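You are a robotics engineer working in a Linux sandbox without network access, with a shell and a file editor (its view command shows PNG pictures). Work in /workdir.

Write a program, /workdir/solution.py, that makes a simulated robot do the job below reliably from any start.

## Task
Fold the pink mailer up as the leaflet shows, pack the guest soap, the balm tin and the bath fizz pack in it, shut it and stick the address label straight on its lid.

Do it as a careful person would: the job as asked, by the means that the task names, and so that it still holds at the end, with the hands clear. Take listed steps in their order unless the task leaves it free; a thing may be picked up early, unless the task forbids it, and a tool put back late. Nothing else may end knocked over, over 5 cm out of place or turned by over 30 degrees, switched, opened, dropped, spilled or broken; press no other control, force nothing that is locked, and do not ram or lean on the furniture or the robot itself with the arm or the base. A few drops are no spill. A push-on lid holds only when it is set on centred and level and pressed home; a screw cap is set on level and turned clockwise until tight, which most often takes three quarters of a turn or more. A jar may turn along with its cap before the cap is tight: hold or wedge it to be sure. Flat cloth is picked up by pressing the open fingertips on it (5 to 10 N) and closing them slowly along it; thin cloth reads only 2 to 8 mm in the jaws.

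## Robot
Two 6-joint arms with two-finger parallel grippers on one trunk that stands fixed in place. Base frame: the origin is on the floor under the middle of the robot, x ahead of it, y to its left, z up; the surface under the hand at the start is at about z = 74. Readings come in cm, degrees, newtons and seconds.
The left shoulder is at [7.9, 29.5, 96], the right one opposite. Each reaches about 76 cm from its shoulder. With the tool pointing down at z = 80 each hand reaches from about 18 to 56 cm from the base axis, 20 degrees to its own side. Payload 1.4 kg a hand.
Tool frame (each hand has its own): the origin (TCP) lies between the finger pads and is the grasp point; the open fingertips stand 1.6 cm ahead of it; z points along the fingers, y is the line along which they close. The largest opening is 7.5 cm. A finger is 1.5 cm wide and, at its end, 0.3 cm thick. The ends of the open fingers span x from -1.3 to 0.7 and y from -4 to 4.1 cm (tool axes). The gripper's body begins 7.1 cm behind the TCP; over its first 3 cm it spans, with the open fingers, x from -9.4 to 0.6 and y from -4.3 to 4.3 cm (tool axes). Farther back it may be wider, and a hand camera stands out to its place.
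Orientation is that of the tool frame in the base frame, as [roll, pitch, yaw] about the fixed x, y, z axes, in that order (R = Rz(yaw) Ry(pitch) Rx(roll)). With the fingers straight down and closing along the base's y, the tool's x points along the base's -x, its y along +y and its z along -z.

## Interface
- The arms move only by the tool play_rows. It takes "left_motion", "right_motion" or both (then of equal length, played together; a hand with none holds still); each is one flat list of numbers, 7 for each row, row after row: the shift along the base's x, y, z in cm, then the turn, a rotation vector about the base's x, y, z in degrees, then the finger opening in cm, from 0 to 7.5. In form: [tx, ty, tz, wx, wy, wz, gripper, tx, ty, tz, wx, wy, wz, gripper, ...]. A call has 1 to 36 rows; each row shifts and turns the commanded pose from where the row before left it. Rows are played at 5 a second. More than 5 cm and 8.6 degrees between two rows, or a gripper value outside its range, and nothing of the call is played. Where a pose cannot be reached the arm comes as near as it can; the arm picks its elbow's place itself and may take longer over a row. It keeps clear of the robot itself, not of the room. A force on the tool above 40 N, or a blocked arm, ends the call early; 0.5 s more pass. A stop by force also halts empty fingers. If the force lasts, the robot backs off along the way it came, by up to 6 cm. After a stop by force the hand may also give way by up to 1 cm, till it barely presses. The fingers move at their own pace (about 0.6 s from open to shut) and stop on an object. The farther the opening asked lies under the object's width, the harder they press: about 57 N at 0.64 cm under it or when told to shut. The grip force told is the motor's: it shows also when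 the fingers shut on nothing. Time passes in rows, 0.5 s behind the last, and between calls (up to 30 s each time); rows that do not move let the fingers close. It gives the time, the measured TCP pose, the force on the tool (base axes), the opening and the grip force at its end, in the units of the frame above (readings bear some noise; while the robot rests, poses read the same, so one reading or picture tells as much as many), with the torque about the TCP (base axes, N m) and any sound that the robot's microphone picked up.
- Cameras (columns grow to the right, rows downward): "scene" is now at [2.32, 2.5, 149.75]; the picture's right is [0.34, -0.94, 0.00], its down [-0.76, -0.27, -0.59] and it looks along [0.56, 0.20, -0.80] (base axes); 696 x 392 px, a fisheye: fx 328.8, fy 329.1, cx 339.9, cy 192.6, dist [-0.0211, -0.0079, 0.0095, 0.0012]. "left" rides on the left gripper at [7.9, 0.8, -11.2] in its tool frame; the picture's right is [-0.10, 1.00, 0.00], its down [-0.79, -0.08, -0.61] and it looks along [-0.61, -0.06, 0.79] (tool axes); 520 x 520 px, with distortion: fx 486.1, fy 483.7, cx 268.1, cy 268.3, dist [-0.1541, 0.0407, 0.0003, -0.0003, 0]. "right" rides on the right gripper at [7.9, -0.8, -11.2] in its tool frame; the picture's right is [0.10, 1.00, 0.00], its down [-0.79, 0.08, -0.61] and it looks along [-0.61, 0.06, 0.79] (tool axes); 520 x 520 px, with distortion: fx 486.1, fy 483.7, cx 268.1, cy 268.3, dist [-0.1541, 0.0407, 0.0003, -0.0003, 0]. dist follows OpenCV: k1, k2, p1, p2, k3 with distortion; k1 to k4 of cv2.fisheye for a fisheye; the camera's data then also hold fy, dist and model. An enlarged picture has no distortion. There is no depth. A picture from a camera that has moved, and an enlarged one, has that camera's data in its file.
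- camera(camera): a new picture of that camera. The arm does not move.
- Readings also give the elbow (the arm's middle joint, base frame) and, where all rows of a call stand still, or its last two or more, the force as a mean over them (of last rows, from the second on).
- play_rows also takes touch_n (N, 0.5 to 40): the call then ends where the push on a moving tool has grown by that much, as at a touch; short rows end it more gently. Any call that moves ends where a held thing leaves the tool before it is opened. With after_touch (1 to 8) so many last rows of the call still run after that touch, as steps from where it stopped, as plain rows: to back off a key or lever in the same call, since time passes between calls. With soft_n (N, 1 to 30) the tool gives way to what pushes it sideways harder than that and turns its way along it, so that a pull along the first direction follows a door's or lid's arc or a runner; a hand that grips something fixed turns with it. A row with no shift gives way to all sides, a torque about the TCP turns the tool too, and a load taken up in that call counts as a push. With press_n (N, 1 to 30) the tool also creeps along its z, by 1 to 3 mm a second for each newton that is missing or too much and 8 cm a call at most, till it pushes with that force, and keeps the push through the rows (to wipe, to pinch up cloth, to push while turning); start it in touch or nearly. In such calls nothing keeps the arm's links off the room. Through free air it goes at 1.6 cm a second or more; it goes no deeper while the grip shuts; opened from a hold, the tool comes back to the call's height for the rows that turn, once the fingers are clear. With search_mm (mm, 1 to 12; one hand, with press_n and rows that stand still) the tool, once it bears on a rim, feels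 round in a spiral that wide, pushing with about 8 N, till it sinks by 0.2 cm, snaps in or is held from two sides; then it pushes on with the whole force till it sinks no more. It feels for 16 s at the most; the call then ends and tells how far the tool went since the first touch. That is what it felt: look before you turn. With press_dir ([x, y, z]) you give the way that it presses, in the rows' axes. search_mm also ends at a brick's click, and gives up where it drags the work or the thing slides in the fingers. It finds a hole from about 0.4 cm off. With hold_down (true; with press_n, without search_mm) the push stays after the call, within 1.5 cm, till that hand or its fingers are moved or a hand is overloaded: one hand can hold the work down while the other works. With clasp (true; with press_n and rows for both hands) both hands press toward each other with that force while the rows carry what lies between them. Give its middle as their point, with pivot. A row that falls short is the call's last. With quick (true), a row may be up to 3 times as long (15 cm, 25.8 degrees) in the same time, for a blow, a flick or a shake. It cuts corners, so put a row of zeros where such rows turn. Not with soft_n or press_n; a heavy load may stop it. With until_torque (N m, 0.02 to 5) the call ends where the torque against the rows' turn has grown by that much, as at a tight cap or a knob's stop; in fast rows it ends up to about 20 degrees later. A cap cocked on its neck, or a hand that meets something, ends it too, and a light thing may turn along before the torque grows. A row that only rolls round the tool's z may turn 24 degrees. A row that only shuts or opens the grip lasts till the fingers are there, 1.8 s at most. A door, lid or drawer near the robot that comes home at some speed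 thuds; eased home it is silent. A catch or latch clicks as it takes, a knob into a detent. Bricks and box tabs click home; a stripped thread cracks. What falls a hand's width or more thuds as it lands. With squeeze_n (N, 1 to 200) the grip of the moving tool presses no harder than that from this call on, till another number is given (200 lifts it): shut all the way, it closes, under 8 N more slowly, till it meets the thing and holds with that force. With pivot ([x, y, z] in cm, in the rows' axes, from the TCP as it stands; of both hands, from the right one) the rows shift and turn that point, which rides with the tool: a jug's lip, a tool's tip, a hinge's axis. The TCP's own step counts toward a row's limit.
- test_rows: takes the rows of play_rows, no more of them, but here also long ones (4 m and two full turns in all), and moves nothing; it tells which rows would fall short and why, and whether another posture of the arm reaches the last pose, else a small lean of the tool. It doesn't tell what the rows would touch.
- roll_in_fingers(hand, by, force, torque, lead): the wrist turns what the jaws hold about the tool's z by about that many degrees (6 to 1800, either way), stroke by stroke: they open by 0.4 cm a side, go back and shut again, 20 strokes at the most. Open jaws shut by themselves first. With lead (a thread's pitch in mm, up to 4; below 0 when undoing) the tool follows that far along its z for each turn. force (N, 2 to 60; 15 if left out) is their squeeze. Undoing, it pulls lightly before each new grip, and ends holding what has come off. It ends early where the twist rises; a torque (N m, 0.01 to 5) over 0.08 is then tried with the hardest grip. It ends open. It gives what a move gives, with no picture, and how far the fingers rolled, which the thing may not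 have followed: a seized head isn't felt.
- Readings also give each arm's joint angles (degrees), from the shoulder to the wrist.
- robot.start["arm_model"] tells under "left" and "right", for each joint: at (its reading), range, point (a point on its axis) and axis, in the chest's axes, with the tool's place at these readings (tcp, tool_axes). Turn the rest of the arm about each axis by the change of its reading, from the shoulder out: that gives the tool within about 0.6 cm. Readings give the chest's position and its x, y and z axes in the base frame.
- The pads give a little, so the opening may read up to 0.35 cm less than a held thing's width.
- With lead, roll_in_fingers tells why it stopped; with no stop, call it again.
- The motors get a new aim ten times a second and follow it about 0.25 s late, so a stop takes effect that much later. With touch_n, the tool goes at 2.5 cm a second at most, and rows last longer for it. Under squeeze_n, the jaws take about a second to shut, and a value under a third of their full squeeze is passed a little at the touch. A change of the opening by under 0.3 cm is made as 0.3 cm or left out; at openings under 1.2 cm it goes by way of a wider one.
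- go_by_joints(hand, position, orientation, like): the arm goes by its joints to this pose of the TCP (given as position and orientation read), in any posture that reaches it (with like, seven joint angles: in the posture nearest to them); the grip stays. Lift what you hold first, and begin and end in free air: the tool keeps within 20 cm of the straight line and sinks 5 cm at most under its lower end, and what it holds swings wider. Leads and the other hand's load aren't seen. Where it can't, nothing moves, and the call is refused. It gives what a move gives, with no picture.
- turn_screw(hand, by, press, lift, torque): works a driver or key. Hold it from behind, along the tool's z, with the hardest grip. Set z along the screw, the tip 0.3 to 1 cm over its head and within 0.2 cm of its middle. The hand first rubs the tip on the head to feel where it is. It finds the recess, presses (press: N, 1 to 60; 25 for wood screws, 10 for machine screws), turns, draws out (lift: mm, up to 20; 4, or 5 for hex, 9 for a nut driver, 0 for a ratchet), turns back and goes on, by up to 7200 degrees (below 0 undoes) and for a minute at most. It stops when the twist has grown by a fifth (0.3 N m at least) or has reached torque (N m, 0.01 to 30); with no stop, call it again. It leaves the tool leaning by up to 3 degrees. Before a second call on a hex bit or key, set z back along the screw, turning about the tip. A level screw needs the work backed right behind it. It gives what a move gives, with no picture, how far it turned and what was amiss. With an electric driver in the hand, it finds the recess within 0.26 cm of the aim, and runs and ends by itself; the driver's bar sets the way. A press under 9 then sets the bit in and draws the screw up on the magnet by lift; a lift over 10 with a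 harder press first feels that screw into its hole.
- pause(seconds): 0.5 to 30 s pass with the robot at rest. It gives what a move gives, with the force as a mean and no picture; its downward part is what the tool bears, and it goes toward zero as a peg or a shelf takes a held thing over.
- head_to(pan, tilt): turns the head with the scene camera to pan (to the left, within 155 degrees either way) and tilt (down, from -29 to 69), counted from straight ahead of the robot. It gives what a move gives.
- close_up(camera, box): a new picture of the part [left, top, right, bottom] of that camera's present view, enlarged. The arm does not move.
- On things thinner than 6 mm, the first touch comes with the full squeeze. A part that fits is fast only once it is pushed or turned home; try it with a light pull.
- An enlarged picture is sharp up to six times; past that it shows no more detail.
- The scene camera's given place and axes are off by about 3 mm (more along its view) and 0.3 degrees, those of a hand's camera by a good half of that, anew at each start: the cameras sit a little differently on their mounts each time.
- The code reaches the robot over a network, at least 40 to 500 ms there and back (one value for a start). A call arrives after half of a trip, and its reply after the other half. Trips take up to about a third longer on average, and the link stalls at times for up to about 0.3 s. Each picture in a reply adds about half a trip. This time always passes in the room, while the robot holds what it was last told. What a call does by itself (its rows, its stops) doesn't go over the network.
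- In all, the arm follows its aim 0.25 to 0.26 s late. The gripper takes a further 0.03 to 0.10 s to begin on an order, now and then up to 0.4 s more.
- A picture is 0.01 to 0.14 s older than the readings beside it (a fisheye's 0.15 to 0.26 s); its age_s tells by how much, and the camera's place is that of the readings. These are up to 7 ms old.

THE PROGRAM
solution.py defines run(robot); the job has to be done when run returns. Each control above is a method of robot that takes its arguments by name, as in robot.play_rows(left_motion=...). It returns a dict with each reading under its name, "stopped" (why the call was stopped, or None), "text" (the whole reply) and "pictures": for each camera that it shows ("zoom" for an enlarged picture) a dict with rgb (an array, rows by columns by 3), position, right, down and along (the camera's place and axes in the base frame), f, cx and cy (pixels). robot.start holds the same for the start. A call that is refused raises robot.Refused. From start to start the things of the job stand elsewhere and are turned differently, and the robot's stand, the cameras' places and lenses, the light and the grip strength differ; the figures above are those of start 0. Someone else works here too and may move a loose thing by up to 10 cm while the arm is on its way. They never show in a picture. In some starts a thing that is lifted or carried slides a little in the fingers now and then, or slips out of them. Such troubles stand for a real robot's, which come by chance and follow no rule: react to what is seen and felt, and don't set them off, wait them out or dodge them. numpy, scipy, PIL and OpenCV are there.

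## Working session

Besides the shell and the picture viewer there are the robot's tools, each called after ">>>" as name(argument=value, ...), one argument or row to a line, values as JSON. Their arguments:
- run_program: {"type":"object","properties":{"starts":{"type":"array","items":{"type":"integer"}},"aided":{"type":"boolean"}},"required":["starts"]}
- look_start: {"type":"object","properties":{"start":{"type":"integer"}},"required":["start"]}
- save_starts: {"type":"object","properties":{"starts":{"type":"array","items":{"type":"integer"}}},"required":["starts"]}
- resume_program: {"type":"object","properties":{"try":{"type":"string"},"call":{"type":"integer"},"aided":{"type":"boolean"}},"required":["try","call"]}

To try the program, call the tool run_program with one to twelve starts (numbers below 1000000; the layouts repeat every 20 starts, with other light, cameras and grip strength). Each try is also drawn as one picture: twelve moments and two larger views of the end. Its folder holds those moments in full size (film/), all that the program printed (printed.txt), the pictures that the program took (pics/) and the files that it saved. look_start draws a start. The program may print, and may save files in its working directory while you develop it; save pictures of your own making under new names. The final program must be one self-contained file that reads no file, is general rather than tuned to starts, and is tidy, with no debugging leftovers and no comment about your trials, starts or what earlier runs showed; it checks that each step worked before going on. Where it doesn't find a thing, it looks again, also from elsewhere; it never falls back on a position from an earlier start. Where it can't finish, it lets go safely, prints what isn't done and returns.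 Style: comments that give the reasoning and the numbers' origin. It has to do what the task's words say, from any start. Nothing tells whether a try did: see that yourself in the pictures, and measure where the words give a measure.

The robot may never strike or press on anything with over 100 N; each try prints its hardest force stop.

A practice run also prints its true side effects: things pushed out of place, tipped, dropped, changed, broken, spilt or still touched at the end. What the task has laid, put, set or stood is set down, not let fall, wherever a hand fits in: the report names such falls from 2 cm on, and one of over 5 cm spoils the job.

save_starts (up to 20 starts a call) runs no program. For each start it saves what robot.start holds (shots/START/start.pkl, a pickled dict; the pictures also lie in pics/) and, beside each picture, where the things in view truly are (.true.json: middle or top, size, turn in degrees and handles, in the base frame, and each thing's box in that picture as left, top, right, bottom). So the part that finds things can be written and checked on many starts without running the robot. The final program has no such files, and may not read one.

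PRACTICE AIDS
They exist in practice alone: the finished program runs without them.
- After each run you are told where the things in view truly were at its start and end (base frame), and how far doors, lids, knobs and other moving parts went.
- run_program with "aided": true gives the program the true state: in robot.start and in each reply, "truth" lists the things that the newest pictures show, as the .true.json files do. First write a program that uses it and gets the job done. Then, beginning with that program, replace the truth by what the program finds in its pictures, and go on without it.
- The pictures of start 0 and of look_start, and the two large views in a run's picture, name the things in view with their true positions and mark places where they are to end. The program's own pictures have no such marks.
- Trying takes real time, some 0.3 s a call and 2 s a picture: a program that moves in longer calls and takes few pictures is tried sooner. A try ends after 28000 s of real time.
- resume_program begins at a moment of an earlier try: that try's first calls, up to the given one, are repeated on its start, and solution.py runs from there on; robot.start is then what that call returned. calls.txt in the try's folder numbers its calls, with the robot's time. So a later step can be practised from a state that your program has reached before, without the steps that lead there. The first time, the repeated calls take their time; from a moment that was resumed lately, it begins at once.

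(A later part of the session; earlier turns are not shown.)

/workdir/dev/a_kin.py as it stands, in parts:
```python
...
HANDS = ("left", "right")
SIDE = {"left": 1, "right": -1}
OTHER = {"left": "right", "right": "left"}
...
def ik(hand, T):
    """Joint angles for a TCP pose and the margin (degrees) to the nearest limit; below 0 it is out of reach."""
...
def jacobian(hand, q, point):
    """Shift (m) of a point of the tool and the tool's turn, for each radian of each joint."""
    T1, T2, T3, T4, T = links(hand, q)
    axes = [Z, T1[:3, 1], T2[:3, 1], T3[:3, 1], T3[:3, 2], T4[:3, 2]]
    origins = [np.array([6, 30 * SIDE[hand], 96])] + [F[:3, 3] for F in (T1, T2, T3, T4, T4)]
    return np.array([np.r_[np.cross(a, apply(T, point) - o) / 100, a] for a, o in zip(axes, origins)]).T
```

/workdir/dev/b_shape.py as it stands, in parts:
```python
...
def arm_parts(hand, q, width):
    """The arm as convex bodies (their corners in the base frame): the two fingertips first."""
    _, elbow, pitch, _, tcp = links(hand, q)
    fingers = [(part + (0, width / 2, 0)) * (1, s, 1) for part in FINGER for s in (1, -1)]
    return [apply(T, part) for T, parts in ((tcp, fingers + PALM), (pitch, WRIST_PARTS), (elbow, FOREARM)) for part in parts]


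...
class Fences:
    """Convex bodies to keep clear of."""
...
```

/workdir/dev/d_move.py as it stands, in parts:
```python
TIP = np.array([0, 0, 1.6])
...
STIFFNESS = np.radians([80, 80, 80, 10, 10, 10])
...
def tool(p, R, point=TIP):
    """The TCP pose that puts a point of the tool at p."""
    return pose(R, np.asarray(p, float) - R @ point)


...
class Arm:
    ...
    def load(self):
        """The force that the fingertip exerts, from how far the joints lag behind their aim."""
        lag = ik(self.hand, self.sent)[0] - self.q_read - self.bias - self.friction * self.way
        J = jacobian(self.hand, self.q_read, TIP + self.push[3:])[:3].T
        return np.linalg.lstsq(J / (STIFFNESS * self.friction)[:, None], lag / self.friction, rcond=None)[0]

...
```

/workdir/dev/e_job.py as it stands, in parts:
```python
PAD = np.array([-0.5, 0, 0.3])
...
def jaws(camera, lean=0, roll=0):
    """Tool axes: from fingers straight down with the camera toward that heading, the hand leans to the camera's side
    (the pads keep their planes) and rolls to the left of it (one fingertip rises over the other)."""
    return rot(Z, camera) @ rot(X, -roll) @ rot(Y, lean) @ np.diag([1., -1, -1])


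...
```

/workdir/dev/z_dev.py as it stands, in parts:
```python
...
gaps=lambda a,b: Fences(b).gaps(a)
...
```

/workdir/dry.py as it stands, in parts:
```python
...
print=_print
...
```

```bash
cd /workdir && cat > /tmp/hh.py <<'E'
exec(open('/workdir/data.py').read())
def arms(run):
    out={}
    with open(f'runs/{run}/arms.pkl','rb') as f:
        try:
            while 1: x=pickle.load(f); out[x[0]]=x
        except EOFError: pass
    return out
for run,ns in (('104_start0',(200,201,202,204)),('104_start3',(242,243)),('104_start8',(220,221))):
    A=arms(run)
    for n in ns:
        if n not in A: continue
        a=A[n][1]
        for key in ('read','sent'):
            P={h:arm_parts(h,ik(h,a[h][key])[0],a[h]['width']) for h in HANDS}
            g=Fences(P['right']).gaps(P['left']); print(run,n,key,g.min().round(1),np.unravel_index(g.argmin(),g.shape),[ik(h,a[h][key])[0].round() for h in HANDS], A[n][2][:2,3])
E
python3 /tmp/hh.py; ls runs/104_start0/film; cat dry.py
```

```text
104_start0 200 read 1.6 (np.int64(6), np.int64(11)) [array([-39.,  20., 117.,  13.,  21., -28.]), array([ 40.,  34., 126., -17., -33.,  33.])] [41.42 -0.06]
104_start0 200 sent 3.3 (np.int64(6), np.int64(11)) [array([-39.,  19., 115.,  15.,  21., -28.]), array([ 40.,  37., 127.,  -9., -28.,  32.])] [41.42 -0.06]
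104_start0 201 read -0.7 (np.int64(6), np.int64(11)) [array([-40.,  26., 106.,  35.,   6.,  24.]), array([ 40.,  34., 126., -17., -33.,  34.])] [41.42 -0.06]
104_start0 201 sent -1.6 (np.int64(6), np.int64(11)) [array([-36.,  42.,  88.,  48.,  -4.,  57.]), array([ 40.,  37., 127.,  -9., -28.,  32.])] [41.42 -0.06]
104_start0 204 read -1.0 (np.int64(6), np.int64(11)) [array([-40.,  26., 105.,  38.,   6.,  24.]), array([ 40.,  33., 126., -17., -34.,  34.])] [41.42 -0.06]
104_start0 204 sent 0.2 (np.int64(6), np.int64(11)) [array([-39.,  20.,  97.,  49.,   5.,  25.]), array([ 40.,  34., 126., -17., -33.,  34.])] [41.42 -0.06]
104_start3 242 read 0.1 (np.int64(11), np.int64(11)) [array([-35.,  31., 125., -11.,  20., -28.]), array([ 39.,  40.,  89.,  45.,   4., -50.])] [40.59  0.7 ]
104_start3 242 sent 0.6 (np.int64(11), np.int64(11)) [array([-35.,  32., 125.,  -6.,  17., -28.]), array([ 39.,  48.,  94.,  41.,   8., -51.])] [40.59  0.7 ]
104_start3 243 read -0.5 (np.int64(11), np.int64(7)) [array([-35.,  31., 125., -11.,  20., -28.]), array([ 39.,  39.,  87.,  49.,   4., -50.])] [40.59  0.7 ]
104_start3 243 sent -1.7 (np.int64(11), np.int64(5)) [array([-35.,  32., 125.,  -6.,  17., -28.]), array([ 39.,  36.,  86.,  50.,   5., -50.])] [40.59  0.7 ]
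104_start8 220 read 2.3 (np.int64(11), np.int64(6)) [array([-36.,  33., 120.,  -2.,  25., -34.]), array([ 44.,  21., 114.,  20., -26.,  40.])] [40.7   2.55]
104_start8 220 sent 3.7 (np.int64(11), np.int64(6)) [array([-36.,  37., 122.,   6.,  21., -36.]), array([ 44.,  20., 113.,  21., -25.,  39.])] [40.7   2.55]
104_start8 221 read -1.3 (np.int64(11), np.int64(6)) [array([-36.,  33., 120.,  -2.,  25., -34.]), array([ 39.,  36.,  88.,  52.,   1., -45.])] [40.7   2.55]
104_start8 221 sent -2.2 (np.int64(11), np.int64(6)) [array([-36.,  37., 122.,   6.,  21., -36.]), array([ 41.,  42.,  87.,  48.,   3., -48.])] [40.7   2.55]
00_0s.png
01_19s.png
02_52s.png
03_72s.png
04_80s.png
05_105s.png
06_139s.png
07_175s.png
08_221s.png
09_281s.png
10_347s.png
11_429s.png
"""dry.py "stages" [x y yaw ...] : reach and clearances without the simulator"""
import sys,glob
src=''.join(open(f).read() for f in sorted(glob.glob('/workdir/dev/[a-z]_*.py'))+['/workdir/dev/exp.py'])
exec(src)
print=_print
class R0: start=pickle.load(open('/workdir/shots/5/start.pkl','rb'))
class Dry(Dev):
    dry=True
    def call(self,name,**kw):
        self.ncall+=1; self.clicks+=1
        if name=='play_rows': self.t+=.7+len(kw.get('left_motion',kw.get('right_motion')))/35
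        for a in self.arm.values(): a.q_read=a.q; a.width=6.7 if a.grip==0 and a.push[2]<-10 else a.grip
        return {'stopped':None,'text':''}
    def snap(self,*a,**k): pass
    def look(self,*a,**k): return 0
    def find(self,name): return self.places[name]
    def confirm(self,hand,name,expected): return expected
    def grasp(self,hand,what,a,b,**k): self.go(hand,a)
    def survey(self):
        for name in BODIES:
            t=self.truth[name]; self.note(name,level(*t['centre'][:2],81.5 if name==LABEL else 74.8,t['yaw']+90*('soap' in name or name==LABEL)))
        a,b=(self.places[n][:3,3] for n in ('guest soap','bath fizz pack'))
        self.things['board']=apply(level(*(a+b)[:2]/2,74,np.degrees(np.arctan2(*(a-b)[1::-1]))),BOARD)
        if os.path.exists(f:=f'/workdir/shots/{self.start%20}/survey.pkl'): d=pickle.load(open(f,'rb')); self.things,self.places=d['things'],d['places']
    def zoom(self,*a): pass
    def overview(self,*a): pass
    def show(self,*a,**k): pass
def truth_of(s):
    out={}
    for f in glob.glob(f'/workdir/shots/{s}/pics/*.true.json'):
        d=json.load(open(f)); out|={t['name']:t for t in (d if isinstance(d,list) else d.get('things',d))}
    out.setdefault('address label',{'centre':[38,-46,81.5],'yaw':-80}); return out
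ALL="survey back_ears front walls set_for_packing pack_all wing:left wing:right shut label"
def dry(stages,start,quiet=False):
    j=Dry(R0); j.park(*HANDS); j.truth=truth_of(start); j.box=j.true_box(); j.start=start; stages=stages.replace('ALL',ALL)
    if CK: j.load('/workdir/runs/'+CK)
    j.worst.clear(); out=[]
    for st in stages.split():
        name,*args=st.split(':'); j.stage=st
        try: globals()[name](j,*args) if name.startswith('x_') else getattr(j,name)(*args)
        except Failed as e: out.append(f'{st} FAILED {e}'); break
        out.append(f'{st} t={j.t:.0f} '+' '.join(f'{k}={v[0]}{v[1]}@{v[2]}' for k,v in j.worst.items() if v[0]<{'joint':10,'cmd hands':2,'hands':2.5,'table':2,'card':1,'stuff':2}.get(k,4.5))); j.worst.clear()
    print(start,'\n   '.join(out[-1:] if quiet else out))
CK=None
if __name__=='__main__':
    if sys.argv[-1].endswith('.pkl'): CK=sys.argv.pop()
    for k in sys.argv[2:] or [11]: dry(sys.argv[1],int(k),len(sys.argv)>3)
```

```bash
cd /workdir && cat >> data.py <<'E'
def arms(run):
    out={}
    with open(f'/workdir/runs/{run}/arms.pkl','rb') as f:
        try:
            while 1: x=pickle.load(f); out[x[0]]=x
        except EOFError: pass
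    return out
E
cat > /tmp/hh.py <<'E'
exec(open('/workdir/data.py').read())
S=[(arms(r)[n],h) for r,n,h in (('104_start0',200,'left'),('104_start3',242,'right'),('104_start8',220,'right'))]
for head in (110,125,140,160,180,200,215,230,245):
  for lean in (5,12,20):
    out=[]
    for (n,a,box,_),h in S:
        s=SIDE[h]; o=OTHER[h]; R=jaws(head*s,lean); T=box@tool((-.5,8.2*s,5.55),R); q,m=ik(h,T)
        qa=q+jacobian(h,q,TIP)[:3].T@(-28*Z)/STIFFNESS
        g=[]
        for O in (a[o]['sent'],box@tool((0,-s*8.48,2.8),jaws(180,38),PAD)):
            F=Fences(arm_parts(o,ik(o,O)[0],1)); g.append(min(F.gaps(arm_parts(h,x,0)).min() for x in (q,qa)))
        out.append(f'm{m:3.0f} g{g[0]:4.1f}/{g[1]:4.1f} y{abs(qa-q).max():3.0f}')
    print(head,lean,' | '.join(out))
E
python3 /tmp/hh.py
```

```text
110 5 m 40 g 1.2/ 2.1 y  8 | m 40 g 1.1/ 2.1 y  8 | m 39 g-1.8/ 2.1 y  8
110 12 m 49 g 1.8/ 2.0 y  8 | m 49 g 1.8/ 2.0 y  8 | m 49 g-1.3/ 2.4 y  8
110 20 m 59 g 2.6/ 2.5 y  8 | m 60 g 3.2/ 2.5 y  8 | m 61 g 0.3/ 3.5 y  8
125 5 m 40 g 3.4/ 2.0 y  8 | m 40 g 2.1/ 2.0 y  8 | m 39 g 0.0/ 2.0 y  8
125 12 m 51 g 3.5/ 3.0 y  8 | m 51 g 1.5/ 2.8 y  8 | m 51 g 0.2/ 3.1 y  8
125 20 m 63 g 3.7/ 2.4 y  8 | m 63 g 2.5/ 2.3 y  8 | m 64 g 0.7/ 3.1 y  8
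140 5 m 40 g 4.4/ 3.0 y  8 | m 40 g 3.7/ 3.0 y  8 | m 39 g 1.4/ 3.0 y  8
140 12 m 51 g 4.4/ 3.7 y  8 | m 52 g 3.2/ 3.7 y  8 | m 51 g 1.5/ 3.7 y  8
140 20 m 65 g 4.4/ 3.6 y  8 | m 65 g 3.2/ 3.6 y  8 | m 64 g 1.8/ 3.8 y  8
160 5 m 40 g 4.6/ 5.1 y  8 | m 40 g 5.4/ 5.1 y  8 | m 39 g 2.6/ 5.0 y  8
160 12 m 51 g 4.5/ 5.2 y  8 | m 51 g 4.9/ 5.0 y  8 | m 50 g 2.7/ 4.7 y  8
160 20 m 64 g 4.4/ 4.5 y  8 | m 64 g 4.9/ 4.4 y  8 | m 62 g 2.1/ 4.2 y  8
180 5 m 40 g 4.5/ 6.0 y  8 | m 40 g 6.1/ 6.0 y  8 | m 39 g 3.0/ 6.0 y  8
180 12 m 49 g 3.9/ 5.4 y  8 | m 49 g 5.3/ 5.2 y  8 | m 48 g 3.0/ 4.8 y  8
180 20 m 60 g 3.6/ 3.7 y  8 | m 60 g 4.0/ 3.6 y  8 | m 57 g 1.3/ 3.3 y  8
200 5 m 39 g 4.2/ 6.3 y  8 | m 40 g 6.0/ 6.2 y  8 | m 39 g 2.9/ 6.9 y  8
200 12 m 46 g 4.4/ 5.5 y  8 | m 46 g 5.4/ 5.4 y  8 | m 44 g 2.5/ 4.9 y  8
200 20 m 53 g 3.0/ 3.2 y  8 | m 53 g 3.2/ 3.2 y  8 | m 49 g 0.7/ 2.4 y  8
215 5 m 39 g 1.9/ 4.5 y  8 | m 39 g 5.9/ 4.4 y  8 | m 38 g 3.2/ 5.1 y  8
215 12 m 43 g 1.8/ 4.6 y  8 | m 43 g 5.5/ 4.5 y  8 | m 41 g 2.5/ 4.6 y  8
215 20 m 47 g 2.0/ 2.9 y  8 | m 47 g 2.8/ 2.9 y  8 | m 39 g 0.4/ 2.0 y  8
230 5 m 38 g-0.9/ 1.6 y  8 | m 37 g 3.0/ 1.5 y  8 | m 30 g 0.4/ 2.3 y  8
230 12 m 35 g-1.1/ 1.4 y  8 | m 34 g 2.7/ 1.4 y  8 | m 27 g 0.1/ 1.9 y  8
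230 20 m 31 g-1.5/ 1.3 y  8 | m 31 g 2.3/ 1.4 y  8 | m 23 g-1.2/ 1.3 y  8
245 5 m 23 g-1.5/-1.0 y  8 | m 22 g 0.6/-1.1 y  8 | m 15 g-2.1/-0.0 y  8
245 12 m 20 g-3.3/-0.9 y  8 | m 19 g-0.4/-0.9 y  8 | m 12 g-3.0/-0.8 y  8
245 20 m 15 g-3.8/-0.7 y  8 | m 15 g-0.6/-0.6 y  8 | m  7 g-2.5/-0.7 y  8
```

```bash
cd /workdir && ./P 104_start3 212 243 | cut -c1-150; ./P 104_start5 206 243 | cut -c1-150
```

```text
212 r[-0.7 -7.7 1.3] e[-0.4 0.8 0.3] f[ 3.5 1. -21. ] w2.1/14
213 r[ 0.1 -7.3 8.2] e[0.2 0.3 0.5] f[-0.2 -0.2 -0.1] w7.5/0 box[1. 0.2 0.1] 3/0 Ri=41 Ro=51 Rt=56
214 r[-14.8 -46.8 22.7] e[0.1 0.3 0.3] f[-0.8 -1. -2.3] w7.5/0 box[1. 0.2 0.1] 3/0
215 l[4.7 8.5 3.9] e[ 0.2 -0.3 0.1] f[-0.3 0.5 0.8] w0.2/58 box[0.4 0. 0.4] 0/2 B=44 LBe=93
216 l[4.6 8.4 9.8] e[-0.1 -0.1 -0.2] f[-0.1 0.4 1.9] w7.5/0 box[0.4 0.1 0.1] 0/0 LBe=90
217 l[-16.9 44.6 22.7] e[ 0. -0.4 0.3] f[-0.6 1. -0.1] w7.5/0 box[0.4 0.1 0.1] 0/0
   SEE 218 [ 0.  -0.1 -0.2] right top:56>40 right inner:40>62
218 @ 258 box[ 0.4 -0.1 0.1] 0/0
219 l[5. 8.2 8.2] e[-0. -0.3 -0.1] f[0. 0.6 0.9] w3.4/0 box[ 0.4 -0.1 0.1] 0/0
220 @ 260 box[ 0.4 -0.1 0.1] 0/0
221 l[4.7 8.2 3.8] e[-0. -0.2 -0. ] f[0.1 0.4 0.1] w3.4/0 box[ 0.4 -0.1 0.1] 0/0
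222 l[4.7 8.2 3.8] e[-0. -0.2 -0. ] f[0.2 0.4 0.3] w0.2/58 box[ 0.5 -0.4 0.2] 0/0
223 l[1.9 8.3 2.7] e[-0.4 0.1 -0.3] f[ 1. -0. -0.5] w0.2/58 box[-0.1 -0.3 0.5] -1/3 B=85
224 l[1.4 8.5 3.2] e[-0.5 0.2 -0.1] f[ 3.6 -0.9 -13.6] w0.2/59 box[ 0.1 -0.3 0.1] 0/0 B=89
225 @ 265 box[ 0.4 -0.1 0.1] 0/0
226 r[ -7.7 -10.7 10.4] e[0.3 0.3 0.4] f[-0.3 -1.2 1.3] w0.0/44 box[ 1. -0.4 0.1] 4/0 LBe=86
227 r[ -0.8 -12. 5.4] e[-0.5 -0. -0.4] f[-0.1 -0.7 1.4] w5.0/0 box[ 1. -0.4 0.1] 4/0 Ro=49
228 r[-0.4 -9.9 6.1] e[-0.1 0.6 0.2] f[ 1. 0.7 -0.6] w5.0/0 box[ 1. -0.4 0.2] 4/0 Ro=56 Rt=60
229 r[-0. -6.7 7. ] e[0.3 0.6 0.6] f[ 0.8 1.6 -1.5] w5.0/0 box[ 1. -0.4 0.1] 4/0 Ro=70 Rt=56
230 r[-0.2 -4.6 5.2] e[ 0.1 0.1 -0.2] f[ 0.1 1.4 -2.6] w5.0/0 box[ 1. -0.4 0.2] 4/0 Ro=88 Rt=60
231 r[-0.4 -5.7 2.3] e[-0.1 -0.4 -0.4] f[-1.5 -0.2 1. ] w3.7/0 box[ 0.9 -0.4 0.1] 4/0 Ri=60 Rt=82
232 r[-0.4 -6.6 1.6] e[-0.1 -0.4 -0.3] f[-0.3 0.3 0.1] w2.8/1 box[ 0.9 -0.4 0.1] 3/0 Ri=68 Rt=88
233 r[-0.5 -8.6 1.8] e[-0.2 -0.1 -0.1] f[-0.9 -0.4 1.6] w1.6/8 box[ 0.8 -0.3 0.2] 3/0 Ri=92 Rt=77
234 r[-0.5 -8.8 1.7] e[-0.2 -0.3 -0.2] f[-1.3 0.1 2.2] w0.9/36 box[ 0.8 -0.3 0.1] 3/0 Ri=110 Rt=70
235 r[-1.1 -8.7 1. ] e[-0.8 -0.2 -0. ] f[ 2.4 1.6 -19.5] w0.9/36 box[ 0.8 -0.3 0.1] 3/0
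236 r[-1.1 -8.6 1. ] e[-0.8 -0.1 0. ] f[ 2.7 1.6 -20. ] w0.9/36
237 r[-0.2 -8.5 8.6] e[0.4 0.2 0.2] f[-1. 0.1 1. ] w2.5/0 box[ 0.8 -0.3 0.2] 3/0
238 r[-0.7 -8.1 5.9] e[-0.2 0.2 0. ] f[ 0.9 -0.6 -2.1] w0.0/45 box[ 0.8 -0.3 0.1] 3/0
239 r[-0.7 -8.1 5.6] e[-0.2 0.2 0.1] f[ 1.5 -0. -10.2] w0.0/44 box[ 0.8 -0.3 0.1] 3/0
240 r[-0.8 -7.9 5.5] e[-0.1 0.1 -0.2] f[ 1.5 0.7 -17.1] w0.0/44
241 r[-0.9 -7.9 5.3] e[-0.1 0. -0.2] f[ 1.9 1.1 -25.2] w0.0/44
242 r[-1.1 -7.9 5. ] e[-0.2 -0. -0.3] f[ 2.1 1.2 -30.4] w0.0/44
   !! 243 ['right hand out of reach, approached as far as the arm can: row 6 (row 6: the arm would meet the other arm; short by 0.8 cm and 1.0 degrees
243 r[-1. -8.1 6.3] e[ 0.1 -0.2 -0.7] f[-0.4 0.3 1.6] w0.0/44 box[ 0.8 -0.3 0.2] 3/0
206 l[-0.4 8.5 1.7] e[-0.1 -0. 0.7] f[ 1. -0.5 -21.1] w2.0/14
207 l[0.3 8.2 8.6] e[ 0.2 -0.2 0.5] f[-0.6 0.3 1. ] w7.5/0 box[ 0.2 -0.1 0.1] -6/0 LFe=87 Li=45 Lo=51 Lt=56
208 l[-14.4 49.3 22.8] e[ 0.1 -0. 0.4] f[-0.4 -0. -3.2] w7.5/0 box[ 0.2 -0.1 0.1] -6/0
209 r[ 4.6 -8.4 4. ] e[0.2 0.2 0.1] f[-0.3 -0.3 -0.3] w0.2/51 box[-0.8 -0.2 0.5] -0/2 B=45 RBe=97
210 r[ 4.6 -8.3 10. ] e[0. 0.1 0. ] f[-0.1 -0.1 0.4] w7.5/0 box[-0.8 -0.2 0.1] -0/0 RBe=90
211 r[-18.6 -42.6 23. ] e[-0.1 -0.1 0.6] f[-0. 0.4 -4.7] w7.5/0 box[-0.8 -0.2 0.1] -0/0
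   SEE 212 [-0.2 -0.1  0.8] left top:56>48
212 @ 251 box[-0.5 0.1 0.1] -0/0
213 l[5.2 8.2 8.5] e[-0. -0.3 0.3] f[ 0.2 0.2 -1. ] w3.5/0 box[-0.5 0.1 0.1] -0/0
   SEE 214 [-0.2 -0.1  0.6] left inner:44>61
214 @ 254 box[-0.4 0.1 0.1] -0/0
215 l[5.4 9.2 5.5] e[0.4 0.7 1.7] f[-0.7 -1.8 -6.5] w3.5/1 box[-0.4 0. 0.2] -0/0 LBe=78 Lo=40 Lt=60
216 l[5.1 9. 4.8] e[0.2 0.5 0.9] f[-0.4 -1.3 -5.3] w0.2/51 box[-0.8 -4.9 2.7] -0/17 LBe=71 Li=38 Lo=22 Lt=48
217 l[2.6 8.8 5.5] e[ 0.7 -0.1 1.5] f[ 0.4 -0.8 -1.9] w0.2/51 box[-3.4 -5.8 0.5] -1/3 Li=48 Lt=42
218 l[2.4 9. 5.7] e[1.1 0.1 1.5] f[ 2. -1.8 -14.6] w0.2/52 box[-3.4 -5.9 0.6] -0/4 Li=89 Lt=3
   SEE 219 [ 0.4  0.8 -0.2] left inner:89>61 left top:3>48 back:45>58 left outer:-0>50 left back ear:72>90
219 @ 259 box[-1.1 -0.7 0.6] 0/4
220 l[ 6.8 18.2 5.5] e[ 0.8 -1. 1.4] f[ 0.6 0.5 -14.1] w0.2/51 box[0.7 2.8 0.6] -2/5
   SEE 221 [ 0.6  1.  -0.2] left inner:89>61 left top:-2>48 left outer:-0>50 left back ear:72>90
221 @ 261 box[-1.3 -0.9 0.6] 1/5
222 r[ -7.9 -10.6 10.4] e[0.1 0.4 0.4] f[-1.2 -3.2 6.5] w0.0/40 box[-0.9 -1. 0.6] 2/5 Lt=-3
223 r[ -0.8 -21.9 2.2] e[-0.5 0.1 -0.3] f[-0.4 -0.6 1.8] w0.0/39 box[-1. -1. 0.6] 2/5
224 l[ 4.3 15.4 5.3] e[ 0.8 -0.8 2.1] f[ 10.2 -3. -25.7] w0.2/51 box[-1.1 -0.9 0.6] 1/4 Li=83
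225 r[ -0.4 -18.3 1.8] e[-0.1 0. 0.1] f[ 0.4 0.1 -0.2] w0.0/39 box[-1.2 -0.9 0.6] 1/5
226 l[ 4.3 14.7 5.6] e[ 0.8 -1. 1.4] f[-3. 1.4 -8.5] w0.2/51 r[ -0.5 -17.5 1.9] e[-0.2 0.5 0.2] f[-1.5 -0.9 3.5] w0.0/40 box[-1.1 -0.9 0.7] 2/6 Li=80 
227 r[ 0. -17. 2.9] e[0.3 0.3 0.7] f[ 1. 1.2 -1.3] w0.0/39 box[-1. -0.9 0.7] 2/6
228 r[ 0.2 -14.3 5.7] e[0.5 0.4 0.8] f[ 0.1 0.2 -0.8] w0.0/39
229 r[ 0.1 -11.3 7.7] e[0.4 0.4 0.7] f[ 1.1 0.9 -3.1] w2.5/0
230 r[-0.4 -7.7 8.4] e[-0.1 0.7 0.5] f[ 1. 0.9 -2.4] w4.5/0 box[-1. -0.9 0.7] 2/6
231 r[-1.1 -5.1 6.3] e[-0.8 0.2 -0.5] f[ 1.4 1.1 -2.7] w5.1/0 box[-1. -0.9 0.7] 2/6
232 r[-1.3 -5.1 3.3] e[-1. -0.4 -0.7] f[ 0.6 0.1 -0.7] w4.5/0 box[-1. -0.9 0.7] 2/6 RFe=92
233 r[-0.5 -6.1 1.8] e[-0.2 0.1 -0.1] f[-1.9 -1.2 3.7] w2.9/0 box[-1. -0.9 0.7] 2/6 RFe=97
234 r[-0.5 -8.7 1.9] e[-0.2 -0.2 -0. ] f[ 0.5 0.3 -0.8] w0.2/12 box[-1.1 -0.6 0.8] 1/5 F=87 Li=82 RFe=94
235 r[-1.5 -9.1 0.2] e[-1.2 -0.6 -0.8] f[ 0.2 0.2 -18.4] w0.2/11 box[-1.5 -0.5 0.1] -0/0 F=92 Li=88 RFe=91
236 r[-1.5 -9.1 0.2] e[-1.2 -0.6 -0.8] f[ -0.2 0.2 -17.5] w0.2/12
237 r[-0.6 -9.4 6.9] e[ 0.4 -0.3 0.4] f[-2.2 0.5 3.5] w7.5/0 box[-1.5 -0.4 0.2] -0/0 RFe=87
238 r[-16.4 -41.4 22.8] e[-0.1 -0. 0.4] f[ 0. 0.3 -1.1] w7.5/0 box[-1.3 -0.5 0.2] 1/0 F=85
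239 l[ 4.8 14.5 10.6] e[ 0.2 -0.4 0.4] f[ 0.1 0.4 -0.6] w7.5/0 box[-1.4 -0.5 0.1] -0/0 Li=50 Lo=12 Lt=17
240 l[-15.3 50.9 22.7] e[0.3 0.2 0.3] f[-0.5 -0.4 -2.7] w7.5/0 box[-1.4 -0.5 0.1] -0/0
   SEE 241 [-0.1 -0.   0.8] left inner:50>61
241 @ 283 box[-0.5 0.1 0.1] -0/0
242 l[5. 8.2 8.5] e[-0.1 -0.2 0.2] f[ 0.4 0.1 -1.2] w3.5/0 box[-0.5 0.1 0.1] -0/0
   SEE 243 [-0.1 -0.   0.8] left back ear:72>90
243 @ 285 box[-0.5 0.1 0.1] -0/0
```

```bash
cd /workdir && cat dev/b_model.py | head -50; cat > /tmp/tabs.py <<'E'
import json,glob,numpy as np
r=np.radians
for d in sorted(glob.glob('runs/*')):
    try: L=[json.loads(l) for l in open(d+'/truths.jsonl')]
    except: continue
    for S in ('left','right'):
        out=[];last=None
        for n,p,t in L:
            t={x['name']:x for x in t or []}
            try: o,tp,i=(t[f'pink mailer {S} {k}']['now'] for k in ('outer wall','wall top','inner wall'))
            except KeyError: continue
            if o+tp+i<255 or (last and max(abs(np.subtract(last,(o,tp,i))))<.6): continue
            last=o,tp,i
            v=8.83+5.29*np.cos(r(o))+.7*np.cos(r(o+tp))+5.4*np.cos(r(o+tp+i)); z=5.29*np.sin(r(o))+.7*np.sin(r(o+tp))+5.4*np.sin(r(o+tp+i))
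            out.append(f'{n}:{o}/{tp}/{i} v{v:.2f} z{z:.2f}')
        if out: print(d[5:],S[0],' | '.join(out[:6]))
E
python3 /tmp/tabs.py
```

```text
CARD = 0.26


def _mirrored(half):
    return half + [(u, -v) for u, v in reversed(half)]


def _panels():
    notch = [(-11.05 + 1.1 * np.cos(a), 1.1 * np.sin(a)) for a in np.radians([90, 65, 40, 15])]
    ear = [(5.95, 8.48), (5.95, 13.45), (6.3, 13.8), (9.2, 13.8), (10.6, 11.4), (10.8, 8.48)]
    P = {
        "base": (None, (0, 0), None, _mirrored([(5.65, 8.83), (-5.65, 8.83)])),
        "front": ("base", (-5.65, 0), Y, _mirrored([(-5.65, 8.6), (-11.05, 8.6)] + notch)),
        "back": ("base", (5.65, 0), -Y, _mirrored([(5.65, 8.6), (11.0, 8.6)])),
        "lid": ("back", (10.96, 0), -Y, _mirrored([(10.96, 7.83), (22.1, 7.83)])),
        "tuck": ("lid", (21.96, 0), -Y, _mirrored([(21.96, 7.35), (24.9, 7.35), (25.9, 7.05), (26.65, 6.3), (26.95, 5.3)])),
    }
    for hand, s in SIDE.items():
        def side(points, su=1):
            return [(su * u, s * v) for u, v in points]
        P[hand + " outer"] = ("base", (0, s * 8.83), s * X, side([(5.78, 8.83), (5.78, 14.24), (-5.78, 14.24), (-5.78, 8.83)]))
        P[hand + " top"] = (hand + " outer", (0, s * 14.12), s * X, side([(5.38, 14.12), (5.38, 14.82), (-5.38, 14.82), (-5.38, 14.12)]))
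        P[hand + " inner"] = (hand + " top", (0, s * 14.82), s * X, side([(5.38, 14.82), (5.15, 20.02), (-5.15, 20.02), (-5.38, 14.82)]))
        P[hand + " front ear"] = ("front", (0, s * 8.48), s * X, side(ear, -1))
        P[hand + " back ear"] = ("back", (0, s * 8.48), s * X, side(ear))
        P[hand + " wing"] = ("lid", (0, s * 7.7), s * X, side(
            [(11.25, 7.7), (11.45, 8.7), (12.3, 9.85), (13.9, 11.1), (16.0, 12.2), (19.95, 12.2), (21.45, 7.7)]))
    return P


PANELS = _panels()


def panel_poses(angles):
    out = {}
    for name, (parent, pivot, axis, _) in PANELS.items():
        out[name] = pose(p=(0, 0, CARD / 2)) if parent is None else out[parent] @ about((*pivot, 0), axis, angles.get(name, 0))
    return out


def halved(image):
    return cv2.resize(image, None, fx=0.5, fy=0.5, interpolation=cv2.INTER_AREA)


class View:
    def __init__(self, pic):
        self.rgb = np.asarray(pic["rgb"], np.float32)
        axes = np.c_[pic["right"], pic["down"], pic["along"]]
069_start11 r 193:90.5/45.9/125.4 v7.51 z0.43
070_start11 r 189:90.6/52.1/124.5 v7.95 z0.32
072_start11 r 170:89.8/72.6/107.6 v8.18 z0.10 | 172:89.6/76.7/102.3 v8.05 z0.06
073_start11 r 175:89.6/77.6/101.5 v8.06 z0.05 | 177:90.5/82.3/96.9 v8.06 z-0.02 | 183:90.3/86.4/92.8 v8.06 z-0.07 | 185:89.5/86.4/92.8 v8.06 z-0.06
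074_start11 l 175:89.5/80.5/98.6 v8.05 z0.01
074_start11 r 156:89.5/83.5/95.7 v8.06 z-0.02 | 175:90.4/84.2/96.4 v8.19 z-0.04
075_start11 l 184:89.5/80.5/98.6 v8.05 z0.01
075_start11 r 190:89.5/83.6/95.5 v8.05 z-0.02
076_start11 l 177:89.5/80.5/98.6 v8.05 z0.01
076_start11 r 177:90.1/83.7/96.9 v8.19 z-0.03 | 180:89.5/83.1/96.0 v8.05 z-0.02 | 207:89.6/84.2/96.3 v8.18 z-0.03 | 215:90.4/84.2/96.3 v8.18 z-0.04 | 217:89.6/84.6/95.9 v8.18 z-0.04
077_start11 r 206:90.3/83.2/97.3 v8.18 z-0.03 | 218:90.3/83.9/96.6 v8.18 z-0.04
078_start11 l 208:89.5/80.6/98.6 v8.06 z0.01
078_start11 r 208:90.2/83.2/97.3 v8.18 z-0.03
079_start11 l 232:89.6/81.1/99.3 v8.18 z0.00 | 250:89.5/81.3/97.9 v8.06 z0.00
079_start11 r 227:90.3/83.1/97.4 v8.18 z-0.03 | 230:89.5/82.7/96.4 v8.05 z-0.01
080_start11 l 250:89.5/81.3/97.9 v8.06 z0.00
081_start11 l 266:89.5/81.3/97.8 v8.05 z0.00
082_start11 l 266:89.5/81.3/97.9 v8.06 z0.00
084_start11 l 242:89.6/81.4/99.0 v8.18 z-0.00 | 269:89.5/81.3/97.9 v8.06 z0.00
084_start11 r 242:89.5/82.7/96.4 v8.05 z-0.01
086_start11 l 242:89.6/81.3/99.1 v8.18 z0.00
086_start11 r 242:89.5/82.7/96.4 v8.05 z-0.01
087_start11 l 241:89.6/81.4/99.1 v8.18 z-0.00 | 259:89.5/81.3/97.8 v8.05 z0.00
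087_start11 r 241:89.5/82.7/96.4 v8.05 z-0.01
088_start11 r 293:89.5/82.8/96.4 v8.06 z-0.02
089_start11 l 287:89.5/81.3/97.8 v8.05 z0.00
090_start11 l 259:89.5/81.3/97.8 v8.05 z0.00
091_start11 l 266:89.5/81.3/97.8 v8.05 z0.00
092_start11 l 274:89.5/81.3/97.8 v8.05 z0.00
092_start11 r 272:89.5/82.8/96.4 v8.06 z-0.02
093_start11 l 266:89.5/81.3/97.8 v8.05 z0.00
094_start11 l 307:89.5/81.3/97.8 v8.05 z0.00
094_start11 r 288:89.5/82.8/96.4 v8.06 z-0.02
095_start11 l 315:89.5/81.3/97.8 v8.05 z0.00
095_start11 r 315:89.5/82.8/96.4 v8.06 z-0.02
096_start0 l 189:89.5/86.4/92.8 v8.06 z-0.06
098_start0 l 193:89.5/85.3/93.9 v8.06 z-0.05
098_start0 r 171:89.5/82.1/97.1 v8.06 z-0.01 | 174:89.7/82.3/98.3 v8.19 z-0.01 | 193:90.3/82.9/97.7 v8.19 z-0.03
100_start11 l 226:89.5/80.5/98.6 v8.05 z0.01 | 299:89.8/80.8/99.6 v8.18 z0.00 | 334:89.5/80.9/98.2 v8.05 z0.01
100_start11 r 198:89.6/82.6/97.9 v8.18 z-0.02 | 218:90.4/83.4/97.2 v8.19 z-0.03 | 223:89.5/82.6/96.5 v8.05 z-0.01 | 274:90.2/82.8/97.7 v8.18 z-0.02 | 293:89.5/82.5/96.6 v8.05 z-0.01
104_start0 l 207:89.7/72.1/106.7 v8.05 z0.11
104_start17 r 193:89.5/81.0/98.1 v8.05 z0.01
104_start3 r 249:89.7/69.9/107.5 v7.93 z0.14
```

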